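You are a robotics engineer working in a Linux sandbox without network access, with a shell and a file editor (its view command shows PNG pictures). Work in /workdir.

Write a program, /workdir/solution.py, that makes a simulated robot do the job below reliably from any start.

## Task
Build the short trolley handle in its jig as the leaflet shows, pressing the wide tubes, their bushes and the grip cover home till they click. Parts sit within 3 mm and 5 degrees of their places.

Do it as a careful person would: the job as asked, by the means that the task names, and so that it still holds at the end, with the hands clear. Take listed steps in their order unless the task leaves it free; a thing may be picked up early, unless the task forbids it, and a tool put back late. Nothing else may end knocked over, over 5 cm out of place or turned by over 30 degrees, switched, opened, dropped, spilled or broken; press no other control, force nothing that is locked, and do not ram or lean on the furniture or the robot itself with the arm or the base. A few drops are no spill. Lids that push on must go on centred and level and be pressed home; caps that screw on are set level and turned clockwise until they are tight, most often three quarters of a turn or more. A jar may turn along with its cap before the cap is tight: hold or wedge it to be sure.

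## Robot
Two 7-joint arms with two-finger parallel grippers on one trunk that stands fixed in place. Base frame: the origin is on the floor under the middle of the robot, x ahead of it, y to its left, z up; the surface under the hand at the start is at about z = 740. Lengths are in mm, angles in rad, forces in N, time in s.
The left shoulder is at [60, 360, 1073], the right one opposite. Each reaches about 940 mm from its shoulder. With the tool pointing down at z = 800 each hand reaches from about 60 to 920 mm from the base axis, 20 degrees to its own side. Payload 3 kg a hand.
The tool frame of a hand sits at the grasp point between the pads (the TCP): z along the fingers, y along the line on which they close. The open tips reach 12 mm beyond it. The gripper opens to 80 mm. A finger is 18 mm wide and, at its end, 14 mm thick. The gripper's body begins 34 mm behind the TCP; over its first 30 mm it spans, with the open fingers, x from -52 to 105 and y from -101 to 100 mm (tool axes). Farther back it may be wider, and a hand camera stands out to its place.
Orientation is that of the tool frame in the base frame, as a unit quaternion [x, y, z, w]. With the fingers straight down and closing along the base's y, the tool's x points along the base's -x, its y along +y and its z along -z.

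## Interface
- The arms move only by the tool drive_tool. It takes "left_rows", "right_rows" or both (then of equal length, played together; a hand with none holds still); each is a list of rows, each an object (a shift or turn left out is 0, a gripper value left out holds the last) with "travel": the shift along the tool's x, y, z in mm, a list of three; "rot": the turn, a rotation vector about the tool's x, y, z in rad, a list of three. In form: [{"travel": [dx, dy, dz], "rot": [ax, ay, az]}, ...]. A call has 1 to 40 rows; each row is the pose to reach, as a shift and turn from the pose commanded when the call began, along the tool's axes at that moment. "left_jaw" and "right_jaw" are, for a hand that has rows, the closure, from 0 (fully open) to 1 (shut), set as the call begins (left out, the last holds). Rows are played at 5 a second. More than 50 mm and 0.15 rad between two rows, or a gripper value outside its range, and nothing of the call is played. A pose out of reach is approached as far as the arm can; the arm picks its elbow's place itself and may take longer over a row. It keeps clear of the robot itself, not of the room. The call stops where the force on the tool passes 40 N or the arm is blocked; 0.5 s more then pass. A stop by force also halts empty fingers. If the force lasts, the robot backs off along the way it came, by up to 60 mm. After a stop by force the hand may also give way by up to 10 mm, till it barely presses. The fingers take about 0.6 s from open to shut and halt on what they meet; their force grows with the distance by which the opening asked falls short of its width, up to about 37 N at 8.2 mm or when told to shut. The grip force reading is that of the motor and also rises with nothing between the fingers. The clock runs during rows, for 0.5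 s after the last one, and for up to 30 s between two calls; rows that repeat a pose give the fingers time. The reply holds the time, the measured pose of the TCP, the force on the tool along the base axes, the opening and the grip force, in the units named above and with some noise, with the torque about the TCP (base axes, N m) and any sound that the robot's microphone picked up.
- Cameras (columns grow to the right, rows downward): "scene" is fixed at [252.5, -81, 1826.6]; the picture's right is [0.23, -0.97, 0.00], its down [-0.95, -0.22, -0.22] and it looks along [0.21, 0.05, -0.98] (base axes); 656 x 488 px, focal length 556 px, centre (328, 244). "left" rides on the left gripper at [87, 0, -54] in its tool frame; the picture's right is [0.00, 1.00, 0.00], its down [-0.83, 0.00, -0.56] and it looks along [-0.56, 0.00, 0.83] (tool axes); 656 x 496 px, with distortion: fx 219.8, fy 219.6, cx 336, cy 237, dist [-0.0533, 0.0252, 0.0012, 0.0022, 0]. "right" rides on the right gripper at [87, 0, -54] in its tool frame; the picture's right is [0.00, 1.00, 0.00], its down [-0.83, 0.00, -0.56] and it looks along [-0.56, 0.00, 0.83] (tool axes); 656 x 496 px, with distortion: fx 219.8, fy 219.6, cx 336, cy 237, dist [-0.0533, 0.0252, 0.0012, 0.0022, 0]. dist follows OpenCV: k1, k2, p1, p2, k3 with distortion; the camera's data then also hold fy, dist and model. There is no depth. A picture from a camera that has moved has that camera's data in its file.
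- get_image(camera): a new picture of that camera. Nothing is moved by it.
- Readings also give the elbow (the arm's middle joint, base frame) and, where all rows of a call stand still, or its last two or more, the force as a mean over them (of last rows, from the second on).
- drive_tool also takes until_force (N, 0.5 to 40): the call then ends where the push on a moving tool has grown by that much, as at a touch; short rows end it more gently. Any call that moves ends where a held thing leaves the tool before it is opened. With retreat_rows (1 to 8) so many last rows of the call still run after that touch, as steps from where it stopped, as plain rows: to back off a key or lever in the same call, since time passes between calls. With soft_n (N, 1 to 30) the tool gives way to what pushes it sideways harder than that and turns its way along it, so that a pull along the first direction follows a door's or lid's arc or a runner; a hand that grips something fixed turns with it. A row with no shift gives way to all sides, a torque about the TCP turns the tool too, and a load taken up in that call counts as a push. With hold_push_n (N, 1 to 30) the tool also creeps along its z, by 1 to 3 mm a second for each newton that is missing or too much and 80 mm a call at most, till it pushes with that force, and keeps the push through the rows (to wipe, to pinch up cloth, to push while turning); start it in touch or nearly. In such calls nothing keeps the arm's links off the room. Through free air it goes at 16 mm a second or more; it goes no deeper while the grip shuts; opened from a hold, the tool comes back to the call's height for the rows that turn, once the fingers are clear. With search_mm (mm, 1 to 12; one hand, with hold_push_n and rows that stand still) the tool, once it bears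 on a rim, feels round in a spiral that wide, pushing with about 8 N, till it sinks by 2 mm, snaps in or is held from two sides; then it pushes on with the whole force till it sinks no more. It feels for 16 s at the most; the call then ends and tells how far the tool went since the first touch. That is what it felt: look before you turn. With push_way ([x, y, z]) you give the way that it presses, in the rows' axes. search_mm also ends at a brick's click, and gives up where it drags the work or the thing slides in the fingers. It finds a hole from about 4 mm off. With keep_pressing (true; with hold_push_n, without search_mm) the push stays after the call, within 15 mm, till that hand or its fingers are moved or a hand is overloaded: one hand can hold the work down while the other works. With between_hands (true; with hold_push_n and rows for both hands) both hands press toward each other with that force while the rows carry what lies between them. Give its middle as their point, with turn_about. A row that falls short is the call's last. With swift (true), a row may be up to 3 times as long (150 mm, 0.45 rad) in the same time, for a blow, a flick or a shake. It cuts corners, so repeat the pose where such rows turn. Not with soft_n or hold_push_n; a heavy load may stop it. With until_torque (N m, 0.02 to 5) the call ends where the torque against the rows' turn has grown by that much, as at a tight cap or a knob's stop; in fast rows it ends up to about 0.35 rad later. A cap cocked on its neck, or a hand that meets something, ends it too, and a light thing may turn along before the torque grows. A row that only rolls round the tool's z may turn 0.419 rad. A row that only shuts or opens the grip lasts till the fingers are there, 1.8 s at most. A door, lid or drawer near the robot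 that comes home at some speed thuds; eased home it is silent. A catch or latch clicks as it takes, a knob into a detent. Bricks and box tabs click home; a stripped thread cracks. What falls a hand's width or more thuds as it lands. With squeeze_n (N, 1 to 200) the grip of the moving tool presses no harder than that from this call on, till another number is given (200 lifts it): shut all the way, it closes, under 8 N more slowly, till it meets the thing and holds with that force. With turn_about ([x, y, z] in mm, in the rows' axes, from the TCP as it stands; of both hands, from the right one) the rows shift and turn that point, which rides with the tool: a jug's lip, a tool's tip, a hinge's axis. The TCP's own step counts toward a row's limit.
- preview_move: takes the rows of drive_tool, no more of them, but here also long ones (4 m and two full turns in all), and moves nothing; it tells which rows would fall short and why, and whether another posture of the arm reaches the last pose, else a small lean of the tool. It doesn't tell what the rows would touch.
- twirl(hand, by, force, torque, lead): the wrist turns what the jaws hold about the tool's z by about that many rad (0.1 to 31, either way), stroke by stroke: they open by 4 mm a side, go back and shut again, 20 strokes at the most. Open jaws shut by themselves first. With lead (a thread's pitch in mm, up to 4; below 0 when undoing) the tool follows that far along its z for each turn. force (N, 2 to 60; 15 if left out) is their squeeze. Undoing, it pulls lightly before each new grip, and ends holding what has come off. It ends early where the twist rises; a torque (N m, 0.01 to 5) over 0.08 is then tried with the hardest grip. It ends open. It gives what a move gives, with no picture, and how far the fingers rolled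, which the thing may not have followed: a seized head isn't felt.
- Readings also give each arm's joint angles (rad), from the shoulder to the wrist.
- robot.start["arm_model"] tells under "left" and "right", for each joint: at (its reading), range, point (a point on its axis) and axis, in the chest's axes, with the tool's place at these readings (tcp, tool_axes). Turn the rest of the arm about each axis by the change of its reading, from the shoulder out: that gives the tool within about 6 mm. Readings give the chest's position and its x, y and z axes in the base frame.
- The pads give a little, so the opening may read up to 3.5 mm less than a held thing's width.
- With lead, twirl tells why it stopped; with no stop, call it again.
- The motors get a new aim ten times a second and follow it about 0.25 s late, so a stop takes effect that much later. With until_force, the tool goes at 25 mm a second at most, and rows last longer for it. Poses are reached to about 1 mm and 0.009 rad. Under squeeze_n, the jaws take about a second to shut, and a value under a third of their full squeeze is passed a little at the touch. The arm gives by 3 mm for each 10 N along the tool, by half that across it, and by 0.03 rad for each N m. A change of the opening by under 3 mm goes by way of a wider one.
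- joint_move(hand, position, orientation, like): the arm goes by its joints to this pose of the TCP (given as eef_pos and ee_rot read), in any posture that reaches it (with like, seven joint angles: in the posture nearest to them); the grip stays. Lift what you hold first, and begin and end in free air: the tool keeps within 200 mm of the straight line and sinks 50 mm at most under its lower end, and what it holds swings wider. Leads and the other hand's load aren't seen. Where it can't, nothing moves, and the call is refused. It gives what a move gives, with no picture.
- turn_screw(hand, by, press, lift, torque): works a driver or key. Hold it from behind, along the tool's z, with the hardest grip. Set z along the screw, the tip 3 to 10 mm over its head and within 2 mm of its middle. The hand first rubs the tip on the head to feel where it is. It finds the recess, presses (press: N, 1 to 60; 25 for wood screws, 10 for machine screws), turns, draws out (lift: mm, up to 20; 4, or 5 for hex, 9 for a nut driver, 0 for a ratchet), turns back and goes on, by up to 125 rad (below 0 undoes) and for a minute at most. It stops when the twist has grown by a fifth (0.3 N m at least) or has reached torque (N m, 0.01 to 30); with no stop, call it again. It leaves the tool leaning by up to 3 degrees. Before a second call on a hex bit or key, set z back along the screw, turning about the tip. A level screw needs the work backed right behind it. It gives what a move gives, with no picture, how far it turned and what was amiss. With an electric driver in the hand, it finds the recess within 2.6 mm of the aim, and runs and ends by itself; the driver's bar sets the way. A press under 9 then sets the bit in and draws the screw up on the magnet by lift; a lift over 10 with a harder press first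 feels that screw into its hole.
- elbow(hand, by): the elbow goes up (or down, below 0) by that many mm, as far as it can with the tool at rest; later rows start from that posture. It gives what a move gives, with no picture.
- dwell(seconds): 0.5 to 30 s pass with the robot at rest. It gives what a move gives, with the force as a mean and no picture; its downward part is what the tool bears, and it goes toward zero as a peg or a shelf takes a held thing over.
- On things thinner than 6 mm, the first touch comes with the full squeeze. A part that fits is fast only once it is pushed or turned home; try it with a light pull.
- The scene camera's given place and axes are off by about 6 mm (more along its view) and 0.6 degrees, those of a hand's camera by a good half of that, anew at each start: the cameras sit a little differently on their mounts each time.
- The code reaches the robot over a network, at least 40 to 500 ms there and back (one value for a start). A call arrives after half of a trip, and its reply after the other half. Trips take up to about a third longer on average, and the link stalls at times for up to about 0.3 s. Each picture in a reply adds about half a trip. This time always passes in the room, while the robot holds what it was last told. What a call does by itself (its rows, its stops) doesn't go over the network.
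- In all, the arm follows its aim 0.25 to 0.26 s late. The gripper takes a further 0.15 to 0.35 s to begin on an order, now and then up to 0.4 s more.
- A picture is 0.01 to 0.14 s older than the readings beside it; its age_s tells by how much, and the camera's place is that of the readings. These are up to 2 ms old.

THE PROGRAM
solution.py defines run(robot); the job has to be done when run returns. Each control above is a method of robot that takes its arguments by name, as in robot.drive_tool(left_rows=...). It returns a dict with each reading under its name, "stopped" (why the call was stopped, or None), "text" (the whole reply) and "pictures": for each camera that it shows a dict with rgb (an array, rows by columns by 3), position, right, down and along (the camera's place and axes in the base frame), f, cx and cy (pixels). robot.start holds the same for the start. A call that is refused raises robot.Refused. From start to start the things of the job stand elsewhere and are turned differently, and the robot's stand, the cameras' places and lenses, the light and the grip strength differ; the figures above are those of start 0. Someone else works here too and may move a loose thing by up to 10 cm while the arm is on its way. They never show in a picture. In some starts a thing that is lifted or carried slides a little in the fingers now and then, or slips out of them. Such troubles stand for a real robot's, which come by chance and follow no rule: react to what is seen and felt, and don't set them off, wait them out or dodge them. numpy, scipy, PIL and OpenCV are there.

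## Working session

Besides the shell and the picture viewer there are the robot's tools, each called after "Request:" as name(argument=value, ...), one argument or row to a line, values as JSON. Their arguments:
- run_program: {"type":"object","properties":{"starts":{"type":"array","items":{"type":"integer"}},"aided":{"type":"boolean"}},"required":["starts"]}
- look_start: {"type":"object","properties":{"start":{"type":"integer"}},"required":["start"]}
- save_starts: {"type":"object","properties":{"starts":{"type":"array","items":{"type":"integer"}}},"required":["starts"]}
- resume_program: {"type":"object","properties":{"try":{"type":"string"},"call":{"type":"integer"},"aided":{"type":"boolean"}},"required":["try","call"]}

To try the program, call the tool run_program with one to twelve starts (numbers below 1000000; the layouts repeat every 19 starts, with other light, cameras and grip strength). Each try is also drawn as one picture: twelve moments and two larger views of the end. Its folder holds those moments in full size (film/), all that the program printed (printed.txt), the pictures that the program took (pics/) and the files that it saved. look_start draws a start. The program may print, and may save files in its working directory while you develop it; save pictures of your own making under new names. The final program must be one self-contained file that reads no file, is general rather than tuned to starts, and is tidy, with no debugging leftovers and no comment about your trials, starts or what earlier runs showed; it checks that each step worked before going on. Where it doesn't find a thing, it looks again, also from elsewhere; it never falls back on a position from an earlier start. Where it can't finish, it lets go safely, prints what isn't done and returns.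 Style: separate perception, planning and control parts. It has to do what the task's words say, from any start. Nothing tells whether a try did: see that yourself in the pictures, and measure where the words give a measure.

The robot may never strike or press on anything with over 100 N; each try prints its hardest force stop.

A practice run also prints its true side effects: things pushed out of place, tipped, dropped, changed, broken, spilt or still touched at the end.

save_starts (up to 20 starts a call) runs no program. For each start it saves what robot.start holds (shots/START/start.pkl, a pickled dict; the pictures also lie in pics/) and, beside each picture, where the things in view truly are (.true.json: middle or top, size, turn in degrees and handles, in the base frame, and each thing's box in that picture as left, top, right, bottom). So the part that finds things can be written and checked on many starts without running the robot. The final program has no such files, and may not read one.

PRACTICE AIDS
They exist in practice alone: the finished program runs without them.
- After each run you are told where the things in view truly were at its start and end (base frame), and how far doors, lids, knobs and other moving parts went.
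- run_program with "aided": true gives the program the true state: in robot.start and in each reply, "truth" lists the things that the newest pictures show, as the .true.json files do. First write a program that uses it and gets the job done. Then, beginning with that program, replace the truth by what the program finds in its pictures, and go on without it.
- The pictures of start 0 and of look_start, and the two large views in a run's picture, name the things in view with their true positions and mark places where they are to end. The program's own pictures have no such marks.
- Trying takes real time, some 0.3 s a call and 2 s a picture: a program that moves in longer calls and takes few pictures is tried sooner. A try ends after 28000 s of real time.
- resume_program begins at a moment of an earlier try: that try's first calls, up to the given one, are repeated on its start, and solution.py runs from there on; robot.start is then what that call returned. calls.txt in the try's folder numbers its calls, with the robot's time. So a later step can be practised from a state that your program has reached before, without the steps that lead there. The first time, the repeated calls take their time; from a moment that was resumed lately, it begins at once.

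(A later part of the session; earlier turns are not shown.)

```bash
cd /workdir; ls; ls src dev keep runs; cat src/10_geometry.py; cat src/30_view.py
```

```text
dev
keep
lay.py
pics
runs
shots
solution.py
src
start0
dev:
base.py
cam.py
ctl.py
dims.py
e1.py
e2.py
e3.py
e4.py
e5.py
lib.py
mont.py
t1.py
t2.py
t3.py
t4.py

keep:
fit1.pkl
fit2.pkl
geo
mount3.pkl

runs:
002_start1
004_start0
005_start0
006_start3
007_start3
008_start3

src:
10_geometry.py
30_view.py
import itertools
from dataclasses import dataclass, field

import cv2
import numpy as np
from scipy import ndimage
from scipy.spatial import cKDTree
from scipy.spatial.transform import Rotation

# ======================================================================
# Geometry: poses are 4 x 4 matrices, lengths mm, angles rad
# ======================================================================

X, Y, Z = np.eye(3)
DEG = np.pi / 180


def pose(rotation=np.eye(3), position=(0, 0, 0)):
    T = np.eye(4)
    T[:3, :3] = rotation
    T[:3, 3] = position
    return T


def shift(x=0.0, y=0.0, z=0.0):
    return pose(position=(x, y, z))


def turn(rotvec):
    return pose(cv2.Rodrigues(np.array(rotvec, float))[0])


def twist(v):
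    """The pose made of the shift v[:3] and the rotation vector v[3:]."""
    T = turn(v[3:6])
    T[:3, 3] = v[:3]
    return T


def untwist(T):
    return np.r_[T[:3, 3], Rotation.from_matrix(T[:3, :3]).as_rotvec()]


def inverse(T):
    return pose(T[:3, :3].T, -T[:3, :3].T @ T[:3, 3])


def carry(T, points):
    return np.asarray(points, float) @ T[:3, :3].T + T[:3, 3]


def length(v):
    return np.linalg.norm(v, axis=-1)


def angle_between(A, B):
    return np.arccos(np.clip((np.sum(A[:3, :3] * B[:3, :3]) - 1) / 2, -1, 1))


def wrap(angle):
    return (angle + np.pi) % (2 * np.pi) - np.pi


def at_height(T, z):
    return shift(z=z - T[2, 3]) @ T


class Block:
    """An upright prism with rounded corners, less the prisms in `holes`."""

    SIDES = np.array([X, Y, (X + Y) / 2 ** 0.5, (X - Y) / 2 ** 0.5, Z])

    def __init__(self, size, span, radius=0.0, at=(0, 0), holes=(), colour=None, rims=(0, 1)):
        self.half = np.array([size[0], size[1], span[1] - span[0]]) / 2
        self.centre = np.array([at[0], at[1], (span[0] + span[1]) / 2])
        self.span, self.radius, self.holes, self.colour, self.rims = span, radius, holes, colour, rims
        corner = (self.half[0] + self.half[1] - 2 * radius) / 2 ** 0.5 + radius
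        self.extent = np.array([self.half[0], self.half[1], corner, corner, self.half[2]])

    def crossing(self, eye, rays, grow):
        """Where the rays from the eye enter and leave the prism, in ray lengths."""
        offset = self.SIDES @ (self.centre - eye)
        slope = 1 / (self.SIDES @ rays.T + 1e-12)
        middle, reach = offset[:, None] * slope, (self.extent + grow)[:, None] * np.abs(slope)
        return (middle - reach).max(0), (middle + reach).min(0)

    def outline(self, z, step):
        """Points round the prism at height z, and the step from each to the next."""
        core, points = self.half[:2] - self.radius, []
        corners = core * np.array([[1, 1], [-1, 1], [-1, -1], [1, -1], [1, 1]])
        for k in range(4):
            out = np.array([-np.sin(k * np.pi / 2), np.cos(k * np.pi / 2)])
            n = int(self.radius * np.pi / 2 / step + 0.53)
            for a in (k + (np.arange(n) + 0.5) / max(n, 1)) * np.pi / 2:
                way = np.array([np.cos(a), np.sin(a)]) * self.radius
                points.append([*(corners[k] + way), z, -way[1] * np.pi / 2 / n, way[0] * np.pi / 2 / n, 0])
            side = corners[k + 1] - corners[k]
            n = min(int(length(side) / step + 0.53), 60)
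            for t in (np.arange(n) + 0.5) / max(n, 1):
                points.append([*(corners[k] + t * side + out * self.radius), z, *(side / n), 0])
        return np.reshape(points, (-1, 6)) + [*self.centre[:2], 0, 0, 0, 0]

    def flanks(self, eye, step):
        """Points on the two upright lines that bound the prism as the eye sees it."""
        way = eye[:2] - self.centre[:2]
        if np.all(np.abs(way) < self.half[:2] + 1):
            return np.zeros((0, 6))
        corners = (self.half[:2] - self.radius) * np.array([[1, 1], [-1, 1], [-1, -1], [1, -1]])
        rays = corners - way
        ahead = np.arctan2(-way[1], -way[0])
        bearings = wrap(np.arctan2(rays[:, 1], rays[:, 0]) - ahead)
        n = max(int(2 * self.half[2] / step + 0.53), 1)
        points = []
        for sign in (1, -1):
            grazing = bearings + sign * np.arcsin(np.minimum(self.radius / length(rays), 1))
            k = np.argmax(sign * grazing)
            a = ahead + grazing[k]
            spot = self.centre[:2] + corners[k] + sign * self.radius * np.array([-np.sin(a), np.cos(a)])
            rise = 2 * self.half[2] / n
            points += [[*spot, self.span[0] + (i + 0.5) * rise, 0, 0, rise] for i in range(n)]
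        return np.array(points)


class Shape:
    """A rigid thing made of blocks. Its frame lies in the middle of its underside."""

    STEP = 1.5

    def __init__(self, name, colour, blocks):
        self.name, self.colour, self.blocks = name, colour, blocks
        self.low = np.min([b.centre - b.half for b in blocks], 0)
        self.high = np.max([b.centre + b.half for b in blocks], 0)
        self.size, self.centre = self.high - self.low, (self.high + self.low) / 2
        self.corners = np.array(list(itertools.product(*zip(self.low, self.high))))
        self.rims = [b.outline(b.span[k], self.STEP)
                     for solid in blocks for b in (solid, *solid.holes) for k in b.rims]

    def edges(self, eye):
        """Edge points, their steps and their curve numbers for an eye in the shape's frame."""
        curves = self.rims + [b.flanks(eye, self.STEP) for b in self.blocks]
        data = np.vstack(curves)
        return data[:, :3], data[:, 3:], np.repeat(np.arange(len(curves)), [len(c) for c in curves])

    def cast(self, eye, rays, grow=0.0):
        """How far each ray goes till it hits the shape (inf: it misses), and which block it hits."""
        depth, which = np.full(len(rays), np.inf), np.zeros(len(rays), int)
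        for k, block in enumerate(self.blocks):
            enter, leave = block.crossing(eye, rays, grow * (1 + block.radius / 4))
            near = np.flatnonzero((enter < leave) & (leave > 0))
            enter, leave = enter[near], leave[near]
            gaps = [hole.crossing(eye, rays[near], abs(grow) + 0.01) for hole in block.holes]
            for start, end in gaps + gaps[-2::-1]:
                enter = np.where((start <= enter) & (enter < end), end, enter)
            hit = (enter < leave) & (enter < depth[near])
            depth[near[hit]], which[near[hit]] = enter[hit], k
        return depth, which


class View:
    """A picture with its camera's lens and pose."""

    def __init__(self, picture, camera, tool=None, opening=80.0):
        self.rgb = np.asarray(picture["rgb"], np.float32)
        self.camera, self.tool, self.opening = camera, tool, opening
        self.focal = np.array([picture["f"], picture.get("fy", picture["f"])])
        self.middle = np.array([picture["cx"], picture["cy"]]) + PIXEL_ORIGIN
        self.dist = np.array(picture.get("dist", np.zeros(5)), float)

    def pixels(self, points):
        """Pixels of points given in the camera's frame; far outside for those behind it."""
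        depth = np.maximum(points[:, 2], 1e-3)
        x, y = np.clip(points[:, 0] / depth, -3, 3), np.clip(points[:, 1] / depth, -3, 3)
        k1, k2, p1, p2, k3 = self.dist
        r2 = x * x + y * y
        radial = 1 + r2 * (k1 + r2 * (k2 + r2 * k3))
        return np.stack([x * radial + 2 * p1 * x * y + p2 * (r2 + 2 * x * x),
                         y * radial + 2 * p2 * x * y + p1 * (r2 + 2 * y * y)], 1) * self.focal + self.middle

    def project(self, points):
        return self.pixels(carry(inverse(self.camera), points))

    def rays(self, pixels):
        """Rays through the pixels, in the camera's frame."""
        lens = np.array([[self.focal[0], 0, self.middle[0]], [0, self.focal[1], self.middle[1]], [0, 0, 1]])
        flat = cv2.undistortPointsIter(np.array(pixels, float).reshape(-1, 1, 2), lens, self.dist,
                                       None, None, (cv2.TERM_CRITERIA_COUNT, 12, 0)).reshape(-1, 2)
        return np.c_[flat, np.ones(len(flat))]

    def inside(self, pixels, margin=3):
        limit = np.array([self.rgb.shape[1], min(self.rgb.shape[0], LAST_FREE_ROW)]) - 1 - margin
        return np.all((pixels > margin) & (pixels < limit), -1)


def sample(image, pixels):
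    grid = pixels.astype(np.float32).reshape(-1, pixels.shape[-2], 2)
    values = cv2.remap(image, grid, None, cv2.INTER_LINEAR, borderMode=cv2.BORDER_REPLICATE)
    return values.reshape(pixels.shape[:-1] + image.shape[2:])


def unhidden(points, bodies):
    """Which points (camera frame) none of the bodies (shape, pose in the camera frame) hides."""
    free = np.ones(len(points), bool)
    for shape, T in bodies:
        centre = carry(T, shape.centre)
        along = np.clip(points @ centre / np.sum(points ** 2, 1), 0, 1)
        near = np.flatnonzero(free & (length(points * along[:, None] - centre) < length(shape.size) / 2 + 1))
        if len(near):
            depth, _ = shape.cast(inverse(T)[:3, 3], points[near] @ T[:3, :3], -0.2)
            free[near] = depth > 1
    return free


class Edges:
    """The edges of a shape that a view shows, and where its picture has them."""

    def __init__(self, view, shape, T, screens):
        self.view = view
        points, steps, curves = shape.edges(inverse(T)[:3, 3])
        keep = np.flatnonzero(view.inside(view.pixels(carry(T, points))))
        keep = keep[unhidden(carry(T, points[keep]), [(shape, T), *screens])]
        self.points, curves = points[keep], curves[keep]
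        pixels = view.pixels(carry(T, self.points))
        along = view.pixels(carry(T, self.points + steps[keep])) - pixels
        spacing = length(along) + 1e-9
        self.along = along / spacing[:, None]
        self.across = self.along[:, ::-1] * [1, -1]
        self.share = np.minimum(spacing / 3, 1)
        self.room = np.full(len(keep), 20.0)
        if len(keep):
            a, b = cKDTree(pixels).query_pairs(7, output_type="ndarray").T
            twins = (curves[a] != curves[b]) & (np.abs(np.sum(self.along[a] * self.along[b], 1)) > 0.9)
            a, b = a[twins], b[twins]
            gap = np.abs(np.sum((pixels[a] - pixels[b]) * self.across[a], 1))
            np.minimum.at(self.room, np.r_[a, b], np.r_[gap, gap])

    def seek(self, T, reach):
        """Looks across each edge, `reach` pixels to either side, for the step in colour."""
        pixels = self.view.pixels(carry(T, self.points))
        offsets = np.arange(-np.ceil(reach) - 1.5, np.ceil(reach) + 1.6, 0.5)
        line = pixels[:, None] + offsets[:, None] * self.across[:, None]
        profile = sum(sample(self.view.rgb, line + s * self.along[:, None]) for s in (-1.2, 0, 1.2)) / 3
        profile = ndimage.gaussian_filter1d(profile, 1.3, axis=1, order=1, mode="nearest")[:, 2:-2]
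        slope, offsets = 2 * length(profile) / 3 ** 0.5, offsets[2:-2]
        peak = (slope[:, 1:-1] >= slope[:, :-2]) & (slope[:, 1:-1] > slope[:, 2:])
        merit = peak * np.sqrt(slope[:, 1:-1]) * np.exp(-(offsets[1:-1] / reach) ** 2)
        k, rows = merit.argmax(1) + 1, np.arange(len(pixels))
        before, top, after = slope[rows, k - 1], slope[rows, k], slope[rows, k + 1]
        offset = offsets[k] + np.clip(0.25 * (after - before) / (2 * top - before - after + 1e-9), -0.3, 0.3)
        self.found = pixels + offset[:, None] * self.across
        self.strength = np.clip((top - 1.5) / 8, 0, 1) * (merit.max(1) > 0)
        self.weight = self.share * self.strength * np.clip((self.room / 4) ** 2, 0.1, 1)

    def misses(self, T):
        return np.sum((self.view.pixels(carry(T, self.points)) - self.found) * self.across, 1)


def fit_edges(sights, spread, reaches=(8, 5, 3, 2, 1.5)):
    """Fits parameters so that the shapes' edges lie on those of the pictures.

    A sight is (view, shape, place, screens), where place(x) is the shape's pose in the camera's
    frame. `spread` tells how far each parameter may be from 0. Gives the parameters, their
    standard errors and the part of the edges that the pictures confirm.
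    """
    spread = np.array(spread, float)
    x, nudges = np.zeros(len(spread)), np.diag(spread * 1e-4)
    normal = np.diag(spread ** -2)
    for reach in reaches:
        seen = [(Edges(view, shape, place(x), screens), place) for view, shape, place, screens in sights]
        seen = [(edges, place) for edges, place in seen if len(edges.points)]
        if not seen:
            return x, spread, 0.0
        for _ in range(2):
            for edges, place in seen:
                edges.seek(place(x), reach)
            miss, *nudged = (np.concatenate([edges.misses(place(x + d)) for edges, place in seen])
                             for d in (0, *nudges))
            slopes = (np.array(nudged) - miss).T / np.diag(nudges)
            weight, step = np.concatenate([edges.weight for edges, _ in seen]), np.zeros(len(x))
            for _ in range(4):
                w = weight / (1 + ((miss + slopes @ step) / (0.35 * reach)) ** 2) ** 2
                normal = slopes.T @ (slopes * w[:, None]) + np.diag(spread ** -2)
                step = -np.linalg.solve(normal, slopes.T @ (w * miss) + x / spread ** 2)
            x = x + step
    share = np.concatenate([edges.share for edges, _ in seen])
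    strength = np.concatenate([edges.strength for edges, _ in seen])
    confirmed = (np.abs(miss + slopes @ step) < 1.0) & (strength > 0.1)
    return x, np.sqrt(np.diag(np.linalg.inv(normal))), share @ confirmed / (share.sum() + 3)
```

```bash
cd /workdir; cat dev/ctl.py; cat dev/e5.py; cat dev/lib.py; cat dev/dims.py; cat dev/mont.py; cat lay.py
```

```text
import pickle,time
np.set_printoptions(precision=2, suppress=True, linewidth=160)
DOWN=pose(np.diag([-1.,1,-1]))
def tool(x,y,z,yaw,pitch=0): return shift(x,y,z)@turn(Z*yaw*DEG)@turn(-Y*pitch*DEG)@DOWN
class A:
    def __init__(s,robot,h):
        s.r=robot;s.h=h;s.read(robot.start);s.aim=s.T.copy()
    def read(s,r):
        h=s.h; s.last=r
        s.T=pose(Rotation.from_quat(r[h+'_ee_rot']).as_matrix(),r[h+'_eef_pos']);s.F=np.array(r[h+'_ft_force']);s.w=r[h+'_grip_width']
    def log(s,tag):
        r=s.last; known=('stopped','text','clock','chest position','chest axes','truth','pictures')
        ex={k:v for k,v in r.items() if k not in known and not k.startswith(('left_','right_')) and 'joints allow' not in k}
        print(f"{r['clock']:.0f} {s.h[0]} {tag:8s}",s.T[:3,3],'e',s.T[:3,3]-s.aim[:3,3],untwist(inverse(s.aim)@s.T)[3:]/DEG,'F',s.F,r[s.h+'_torque'],'w',s.w,r[s.h+'_grasp_force'],r['stopped'] or '',ex or '')
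    def go(s,T=None,tag='',w=None,step=45,hold=0,**kw):
        T=s.aim if T is None else T
        d=untwist(inverse(s.aim)@T); n=int(max(1,np.ceil(length(d[:3])/step),np.ceil(length(d[3:])/.14)))
        rows=[{'travel':list(d[:3]*i/n),'rot':list(d[3:]*i/n)} for i in list(range(1,n+1))+[n]*hold]
        if w is not None: kw[s.h+'_jaw']=1-w/80
        s.read(s.r.drive_tool(**{s.h+'_rows':rows},**kw)); s.aim=T.copy()
        if tag or s.last['stopped']: s.log(tag)
        if s.last['stopped'] or 'hold_push_n' in kw or length(s.T[:3,3]-T[:3,3])>4 and length(s.F)<3: s.aim=pose(s.aim[:3,:3],s.T[:3,3])
        elif length(s.F)<2.5: s.aim=s.aim@twist(.3*untwist(inverse(s.aim)@s.T))
    def dz(s,d,tag='',**kw): s.go(shift(z=d)@s.aim,tag,**kw)
    def pic(s,name):
        r=s.r.get_image(camera=s.h); p=dict(r['pictures'][s.h]); p.update(truth=r.get('truth'),cam=s.h,tool=(s.T[:3,3],s.T[:3,:3]),width=s.w)
        pickle.dump(p,open(f'v_{name}.pkl','wb')); return r.get('truth') or []
def show(tr,*names):
    for t in tr:
        if any(n in t['name'] for n in names): print('   TRUE',t['name'],t['centre'],t['yaw'],t['tilt'],t['foot_top_z'])
def pick(a,x,y,z,yaw,w,name,H=930,**kw):
    a.go(at_height(a.aim,H)); a.go(tool(x,y,H,yaw),w=w+16); a.go(tool(x,y,z+20,yaw)); a.go(tool(x,y,z,yaw),'at')
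    a.go(None,'close',w=0,**kw); a.go(tool(x,y,H,yaw),'lifted'); a.pic(name+'_held')
def run(robot):
    L=A(robot,'left');R=A(robot,'right')
    L.go(tool(480,350,950,0))
    # the tubes stand too near the jig: carry them away
    pick(R,423.5,1.5,805,-9.56,20,'tube',880)
    R.go(tool(520,-200,880,90)); R.go(tool(520,-200,812,90)); R.dz(-12,'touch',step=2,until_force=4); R.go(None,'still',hold=1); R.go(None,'open',w=36); R.dz(60,'up')
    pick(R,412,-64,805,25,20,'tube',880)
    R.go(tool(450,-350,950,90))
    pick(L,414.3,187.4,755,-87.46,40,'foot',880)
    L.go(tool(535,0,880,-90)); L.go(tool(535,0,790,-90),'pre');L.go(tool(535,0,780,-90),'pre');L.go(tool(535,0,773,-90),'pre')
    show(L.pic('foot_pre'),'foot','wide')
    L.go(tool(535,0,760,-90),'touch',step=2,until_force=8); L.go(None,'still',hold=1); L.go(None,'open',w=56); L.dz(80,'up')
    show(L.pic('foot_in'),'foot')
    L.go(tool(480,350,950,-90))
    R.go(tool(535,70,880,90)); 
    for z in (865,855,852): R.go(tool(535,70,z,90),'pre')
    R.pic('tube_pre')
    R.go(tool(535,70,825,90),'touch',step=2,until_force=8); R.go(None,'still',hold=1)
    for i in range(10): 
        R.dz(-1,'press',hold=2)
        if R.F[2]>33: break
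    R.go(pose(R.aim[:3,:3],R.T[:3,3]),'relax'); R.go(None,'open',w=36); R.dz(60,'up'); show(R.pic('tube_in'),'foot','wide')
    pick(R,520,-200,805,90,20,'tube',880)
    R.go(tool(535,-70,880,90)); 
    for z in (865,855,852): R.go(tool(535,-70,z,90),'pre')
    R.go(tool(535,-70,825,90),'touch',step=2,until_force=5)
    R.go(None,'push',hold=9,hold_push_n=30); R.go(None,'still',hold=1)
    R.go(None,'open',w=36); R.dz(60,'up'); show(R.pic('tube_in2'),'foot','wide')
    for k,(x,y,yaw,yy) in enumerate([(681.7,30.1,52.8,70),(618,-72,127,-70)]):
        pick(R,x,y,763.5,yaw,22,'bush',900)
        R.go(tool(535,yy,900,90))
        for z in (882,876,872.5): R.go(tool(535,yy,z,90),'pre')
        R.pic('bush_pre')
        R.go(tool(535,yy,857,90),'touch',step=2,until_force=6); R.go(None,'still',hold=1)
        for i in range(10):
            R.dz(-1,'press',hold=2)
            if R.F[2]>30: break
        R.go(pose(R.aim[:3,:3],R.T[:3,3]),'relax'); R.go(None,'open',w=38); R.dz(50,'up'); show(R.pic('bush_in%d'%k),'foot','bush')
import glob,pickle,json,sys,time
from PIL import Image
PIXEL_ORIGIN=-0.5; LAST_FREE_ROW=420
for f in ['10_geometry','30_view']: exec(compile(open(f'/workdir/src/{f}.py').read(),f,'exec'))
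np.set_printoptions(precision=2, suppress=True, linewidth=160)
def campose(p): 
    return pose(Rotation.from_matrix(np.array([p['right'],p['down'],p['along']]).T).as_matrix(),p['position'])
def loadv(f):
    p=pickle.load(open(f,'rb')); v=View(p,campose(p),pose(p['tool'][1],p['tool'][0]),p['width']); v.hand=p['cam']; v.name=f.split('v_')[-1][:-4]; v.truth=p.get('truth'); return v
def overlay(view,bodies,s=3,g=0.6,crop=True,screens=()):
    im=cv2.resize((255*(view.rgb/255.)**g).astype(np.uint8),None,fx=s,fy=s,interpolation=cv2.INTER_CUBIC); allp=[]
    for i,(sh,T) in enumerate(bodies):
        e=Edges(view,sh,T,bodies[:i]+bodies[i+1:]+list(screens))
        if not len(e.points): continue
        px=(view.pixels(carry(T,e.points))+.5)*s-.5; allp.append(px)
        for u,v in px: cv2.circle(im,(int(round(u*8)),int(round(v*8))),7,(255,0,0),-1,cv2.LINE_AA,3)
    if crop and allp:
        a=np.vstack(allp); lo=np.maximum(a.min(0)-40,0).astype(int); hi=(a.max(0)+40).astype(int); im=im[lo[1]:hi[1],lo[0]:hi[0]]
    return np.ascontiguousarray(im)
def pack(ims,W=1960,out='/workdir/pics/m.png'):
    rows=[[]]
    for im in ims:
        im=im[:,:W]
        if sum(i.shape[1] for i in rows[-1])+im.shape[1]>W: rows.append([])
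        rows[-1].append(im)
    R=[]
    for r in rows:
        H=max(i.shape[0] for i in r); a=np.hstack([np.pad(i,((0,H-i.shape[0]),(0,0),(0,0))) for i in r]); R.append(np.pad(a,((0,0),(0,W-a.shape[1]),(0,0))))
    Image.fromarray(np.vstack(R)).save(out)
exec(open('dev/lib.py').read())
B=Block
def jig(d):
    return Shape('jig',0,[B((d['L'],d['W']),(0,d['h']),3),
      B((d['fl'],d['fw']),(d['h'],d['fh']),3,holes=[B((d['il'],d['iw']),(d['h'],d['fh']),0.5)])]+
      [B((d['wd'],)*2,(d['h'],d['h']+1),d['wd']/2,(sx*d['bx'],sy*d['by']),rims=(0,)) for sx in(1,-1) for sy in (1,-1)]+
      [B((9,9),(d['h'],d['h']+5),4.5,(sx*d['bx'],sy*d['by']),rims=()) for sx in(1,-1) for sy in (1,-1)])
def foot(d):
    return Shape('foot',0,[B((d['L'],d['W']),(0,d['h']),3)]+[B((d['sl'],d['sw']),(d['h'],d['H']),3,(s*d['c'],0),holes=[B((d['cl'],d['cw']),(d['ch'],d['H']),1.5,(s*d['c'],0),rims=(1,)),B((d['il'],d['iw']),(d['fl'],d['ch']),0,(s*d['c'],0))]) for s in (1,-1)])
def bezel(d):
    return Shape('bezel',0,[B((d['L'],d['W']),(0,d['H']),6,holes=[b for s in (1,-1) for b in [B((d['cl'],d['cw']),(d['ch'],d['H']),0,(s*d['c'],0),rims=(1,)),B((d['il'],d['iw']),(d['lo'],d['ch']),0,(s*d['c'],0)),B((d['cl']+4,d['cw']+4),(0,d['lo']),0,(s*d['c'],0),rims=())]])])
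def cover(d):
    return Shape('cover',0,[B((d['L'],d['W']),(0,d['H']),6,holes=[B((d['il'],d['iw']),(d['lo'],d['H'])),B((170,28),(0,d['lo']),rims=())])])
def shell(d):
    return Shape('shell',0,[B((d['L'],d['W']),(d['z0'],d['z1']),6,holes=[B((d['il'],d['iw']),(d['fl'],d['z1']))]+[B((d['hs'],)*2,(d['z0'],d['fl']),0,(s*d['c'],0),rims=(1,)) for s in (1,-1)])]+
      [B((d['sl'],d['sw']),(0,d['z0']),3,(s*d['c'],0)) for s in (1,-1)]+
      [B((d['pd'],)*2,(d['fl'],d['ph']),d['pd']/2,(s*d['px'],0)) for s in (1,-1)]+
      [B((d['gl'],d['gw']),(d['fl'],d['gh']),0,(s*d['gx'],t*d['gy'])) for s in (1,-1) for t in (1,-1)]+
      [B((d['el'],d['ew']),(d['fl'],d['gh']),0,(s*d['ex'],0)) for s in (1,-1)])
def bush(d):
    return Shape('bush',0,[B((d['L'],d['W']),(0,d['h']),3,holes=[B((29,21),(0,d['h']),rims=())]),B((d['ul'],d['uw']),(d['h'],d['H']),3,holes=[B((d['cl'],d['cw']),(d['ch'],d['H']),1.5,rims=(1,)),B((d['il'],d['iw']),(d['lo'],d['ch']))])])
def bar(d):
    return Shape('bar',0,[B((d['L'],d['W']),(0,d['h']),1),B((d['ul'],d['uw']),(d['h'],d['H']),3)])
def tube(d):
    return Shape('tube',0,[B((d['L'],d['W']),(0,d['H']),2.5,holes=[B((d['il'],d['iw']),(0,d['H']),1,rims=(1,))])])
def ntube(d):
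    return Shape('tube',0,[B((d['L'],d['W']),(25,d['H']),2.5,rims=(1,),holes=[B((d['il'],d['iw']),(0,d['H']),1,rims=(1,))])])
def rod(d):
    return Shape('rod',0,[B((d['L'],d['L']),(25,d['H']),d['L']/2,rims=(1,))])
def stand(d):
    bl=[B((d['L'],d['W']),(0,d['h']),3)]
    for t in (30,-30):
        bl+=[B((d['wl'],d['ww']),(d['h'],d['wh']),3,(d['wx'],t),holes=[B((d['wil'],d['wiw']),(d['h'],d['wh']),0,(d['wx'],t))]),
             B((d['nl'],d['nw']),(d['h'],d['nh']),3,(d['nx'],t)),B((22,14),(d['nh'],128),2.5,(d['nx'],t),rims=()),
             B((d['rd'],)*2,(d['h'],d['rh']),d['rd']/2,(d['rx'],t)),B((6,6),(d['rh'],113),3,(d['rx'],t),rims=())]
    return Shape('stand',0,bl)
def sstand(d):
    return Shape('ss',0,[B((d['L'],d['W']),(0,d['h']),3)]+[B((d['pd'],)*2,(d['h'],d['H']),d['pd']/2,(s*d['px'],0)) for s in (1,-1)])
O={'jig':(jig,dict(L=240,W=84,h=8,fl=197,fw=47,fh=14,il=191,iw=41,wd=12,bx=112,by=34),(529,4,740,90.5)),
'foot':(foot,dict(L=190,W=40,h=14,sl=36,sw=28,H=34,c=70,cl=32,cw=24,ch=32.5,il=29,iw=21,fl=14),(414,187,740,-88)),
'bezel':(bezel,dict(L=192,W=40,H=12,c=70,cl=34,cw=26,ch=10.5,il=31,iw=23,lo=2),(569,405,740,-23)),
'cover':(cover,dict(L=176,W=34,H=19,il=38,iw=16,lo=16),(664,204,740,63)),
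'shell':(shell,dict(L=176,W=34,z0=12,z1=30,il=171,iw=29,fl=16,hs=9,c=70,sl=30,sw=22,pd=6,ph=26,px=30,gl=4,gw=6,gh=44,gx=51,gy=11,el=5,ew=13,ex=82),(567,246,740,89)),
'bush':(bush,dict(L=36,W=28,h=10,ul=30,uw=22,H=22,cl=26,cw=18,ch=20.5,il=23,iw=15,lo=8),(682,30,740,-127)),
'bar':(bar,dict(L=156,W=14,h=5,ul=36,uw=14,H=20),(420,-384,740,-86)),
'tube':(tube,dict(L=28,W=20,H=80,il=25,iw=17),(424,2,740,-10)),
'ntube':(ntube,dict(L=22,W=14,H=120,il=19,iw=11),(627,-227,748,-96)),
'rod':(rod,dict(L=6,H=105),(621,-287,748,-96)),
'stand':(stand,dict(L=184,W=116,h=8,wl=36,ww=28,wh=22,wx=-64,wil=30,wiw=22,nl=30,nw=22,nh=26,nx=4,rd=14,rh=30,rx=64),(657,-226,740,-96)),
'sstand':(sstand,dict(L=80,W=36,h=6,pd=6,H=16,px=20),(495,-352,740,-90))}
class DE(Edges):
    def __init__(s,view,shape,T,screens):
        super().__init__(view,shape,T,screens); s.eye=inverse(T)[:3,3]
        P=shape.edges(s.eye)[0]; s.n=len(P)
        s.idx=cKDTree(P).query(s.points)[1] if len(s.points) else []
def P0(k): x,y,z,a=O[k][2]; return shift(x,y,z)@turn(Z*a*DEG)
def solve(keys,views,mount,poses,dims,free_mount,reaches=(8,5,3,2,2,1.5),dimsig=2.0,use='camera',free6=False,extra=()):
    names=[(k,n) for k in keys for n in ['_x','_y','_a']+(['_z','_r','_p'] if free6 else [])+list(dims[k])]
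    sig=np.array([{'_x':5,'_y':5,'_a':.05,'_z':5,'_r':.05,'_p':.05}.get(n,dimsig) for k,n in names]+([3,3,3,.01,.01,.01]*2 if free_mount else []))
    tot=np.zeros(len(sig))
    def cam(v,m): return (v.camera if use=='camera' else v.tool@v.nom)@m[v.hand]
    def dp(n,e): return twist(np.eye(6)[['_x','_y','_z','_r','_p','_a'].index(n)]*e)
    for reach in reaches:
        sh={k:O[k][0](dims[k]) for k in dims}; rows=[];ms=[];ws=[];info=[]
        nud={(k,n):O[k][0]({**dims[k],n:dims[k][n]+1e-4}) for k,n in names if n[0]!='_'}
        for v in views:
            C=inverse(cam(v,mount))
            for k in keys:
                T=C@poses[k]
                if length(T[:3,3])>300 or (k=='sstand' and v.name[0]!='R'): continue
                fing=Shape('f',0,[Block((24,30),(-40,13),0,(0,s*(v.opening/2+13))) for s in (1,-1)])
                e=DE(v,sh[k],T,[(sh[j],C@poses[j]) for j in dims if j!=k and not(k in('ntube','rod','stand') and j in('ntube','rod','stand'))]+[(fing,C@v.tool)]+[(s,C@t) for s,t in extra])
                if len(e.points)<10: continue
                e.seek(T,reach); m=e.misses(T); J=np.zeros((len(m),len(sig))); p0=e.points
                for i,(kk,n) in enumerate(names):
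                    if kk!=k: continue
                    if n[0]=='_': J[:,i]=(e.misses(T@dp(n,1e-5))-m)/1e-5
                    else:
                        P=nud[k,n].edges(e.eye)[0]
                        if len(P)==e.n: e.points=P[e.idx]; J[:,i]=np.clip((e.misses(T)-m)/1e-4,-20,20); e.points=p0
                if free_mount:
                    o=len(names)+6*(v.hand=='right')
                    for i in range(6): J[:,o+i]=(e.misses(inverse(twist(np.eye(6)[i]*1e-5))@T)-m)/1e-5
                rows.append(J);ms.append(m);ws.append(e.weight);info.append((v.name,k))
        J=np.vstack(rows);m=np.concatenate(ms);W=np.concatenate(ws);st=np.zeros(len(sig))
        for _ in range(5):
            w=W/(1+((m+J@st)/(.35*reach))**2)**2
            N=J.T@(J*w[:,None])+np.diag(sig**-2); st=-np.linalg.solve(N,J.T@(w*m)+tot/sig**2)
        tot+=st
        for (k,n),s in zip(names,st):
            if n[0]=='_': poses[k]=poses[k]@dp(n,s)
            else: dims[k][n]+=s
        if free_mount:
            for i,h in enumerate(['left','right']): mount[h]=mount[h]@twist(st[len(names)+6*i:][:6])
        r=m+J@st
    print('median',np.median(np.abs(r[W>.3])).round(3),len(r))
    for k in keys: print(k,poses[k][:3,3],round(np.arctan2(poses[k][1,0],poses[k][0,0])/DEG,2),' '.join(f'{n}={x:.2f}' for n,x in dims[k].items()))
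    if free_mount:
        for h in mount: u=untwist(mount[h]); print(h,u[:3],u[3:]/DEG)
if __name__=='__main__':
    views=[loadv(f) for f in sorted(glob.glob('keep/geo/v_*.pkl'))]
    for h in ('left','right'):
        M=[inverse(v.tool)@v.camera for v in views if v.hand==h]
        N=M[0]@twist(np.mean([untwist(inverse(M[0])@m) for m in M],0))
        for v in views:
            if v.hand==h: v.nom=N
    for use in ['tool','camera']:
        mount={h:np.eye(4) for h in('left','right')}; poses={k:P0(k) for k in O}; dims={k:dict(O[k][1]) for k in O}
        solve(['jig','foot','cover','tube'],views,mount,poses,dims,True,reaches=(14,10,8,5,3,2,2,1.5),use=use)
        for h in mount: 
            v=[v for v in views if v.hand==h][0]; print(h,(v.nom@mount[h])[:3])
    solve(list(O),views,mount,poses,dims,False,reaches=(6,4,3,2,2,1.5))
    pickle.dump((mount,poses,dims),open('keep/fit1.pkl','wb'))
import sys; sys.path.insert(0,'/workdir/dev')
from cam import *
import argparse
a=argparse.ArgumentParser(); a.add_argument('dir'); a.add_argument('names',nargs='+'); a.add_argument('-g',type=float,default=1); a.add_argument('-s',type=float,default=1.5); a.add_argument('-c',type=int,default=2); a.add_argument('-b',default='0,0,656,400'); a.add_argument('-o',default='/workdir/pics/m.png')
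a=a.parse_args(); x0,y0,x1,y1=map(int,a.b.split(','))
ims=[]
for n in a.names:
    im=(np.array(Image.open(f'{a.dir}/{n}').convert('RGB')) if n.endswith(('.png','.jpg')) else load(f'{a.dir}/v_{n}.pkl')['rgb'])[y0:y1,x0:x1]
    im=(255*(im/255.)**a.g).astype(np.uint8)
    im=cv2.resize(im,None,fx=a.s,fy=a.s,interpolation=cv2.INTER_CUBIC); cv2.putText(im,n,(5,20),0,.7,(255,255,0),2); ims.append(im)
H=max(i.shape[0] for i in ims); W=max(i.shape[1] for i in ims)
ims=[np.pad(i,((0,H-i.shape[0]),(0,W-i.shape[1]),(0,0))) for i in ims]
while len(ims)%a.c: ims.append(ims[0]*0)
Image.fromarray(np.vstack([np.hstack(ims[i:i+a.c]) for i in range(0,len(ims),a.c)])).save(a.o)
import json,sys,pickle,numpy as np
for s in range(19):
    seen={}
    for c in ['scene','left','right']:
        try: d=json.load(open(f'shots/{s}/pics/000_{c}.true.json'))
        except Exception as e: continue
        for t in d['things']:
            seen[(t['name'],tuple(t.get('centre',t.get('top',[]))))]=t
    st=pickle.load(open(f'shots/{s}/start.pkl','rb'))
    print('---',s,len(seen),st['left_eef_pos'],st['right_eef_pos'],st['pictures']['scene']['position'],st['pictures']['scene']['f'],st['pictures']['left']['f'],st['pictures']['right']['f'],st['pictures']['left']['rgb'].shape,st['pictures']['scene']['rgb'].shape)
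    for k in sorted(seen):
        t=seen[k]; print('  ',t['name'],[int(v) for v in t['centre']],[int(v) for v in t['size']],t['yaw'],t['tilt'],{a:b for a,b in t.items() if a not in('name','centre','size','yaw','tilt','box','foot_top_z')} or '')
```

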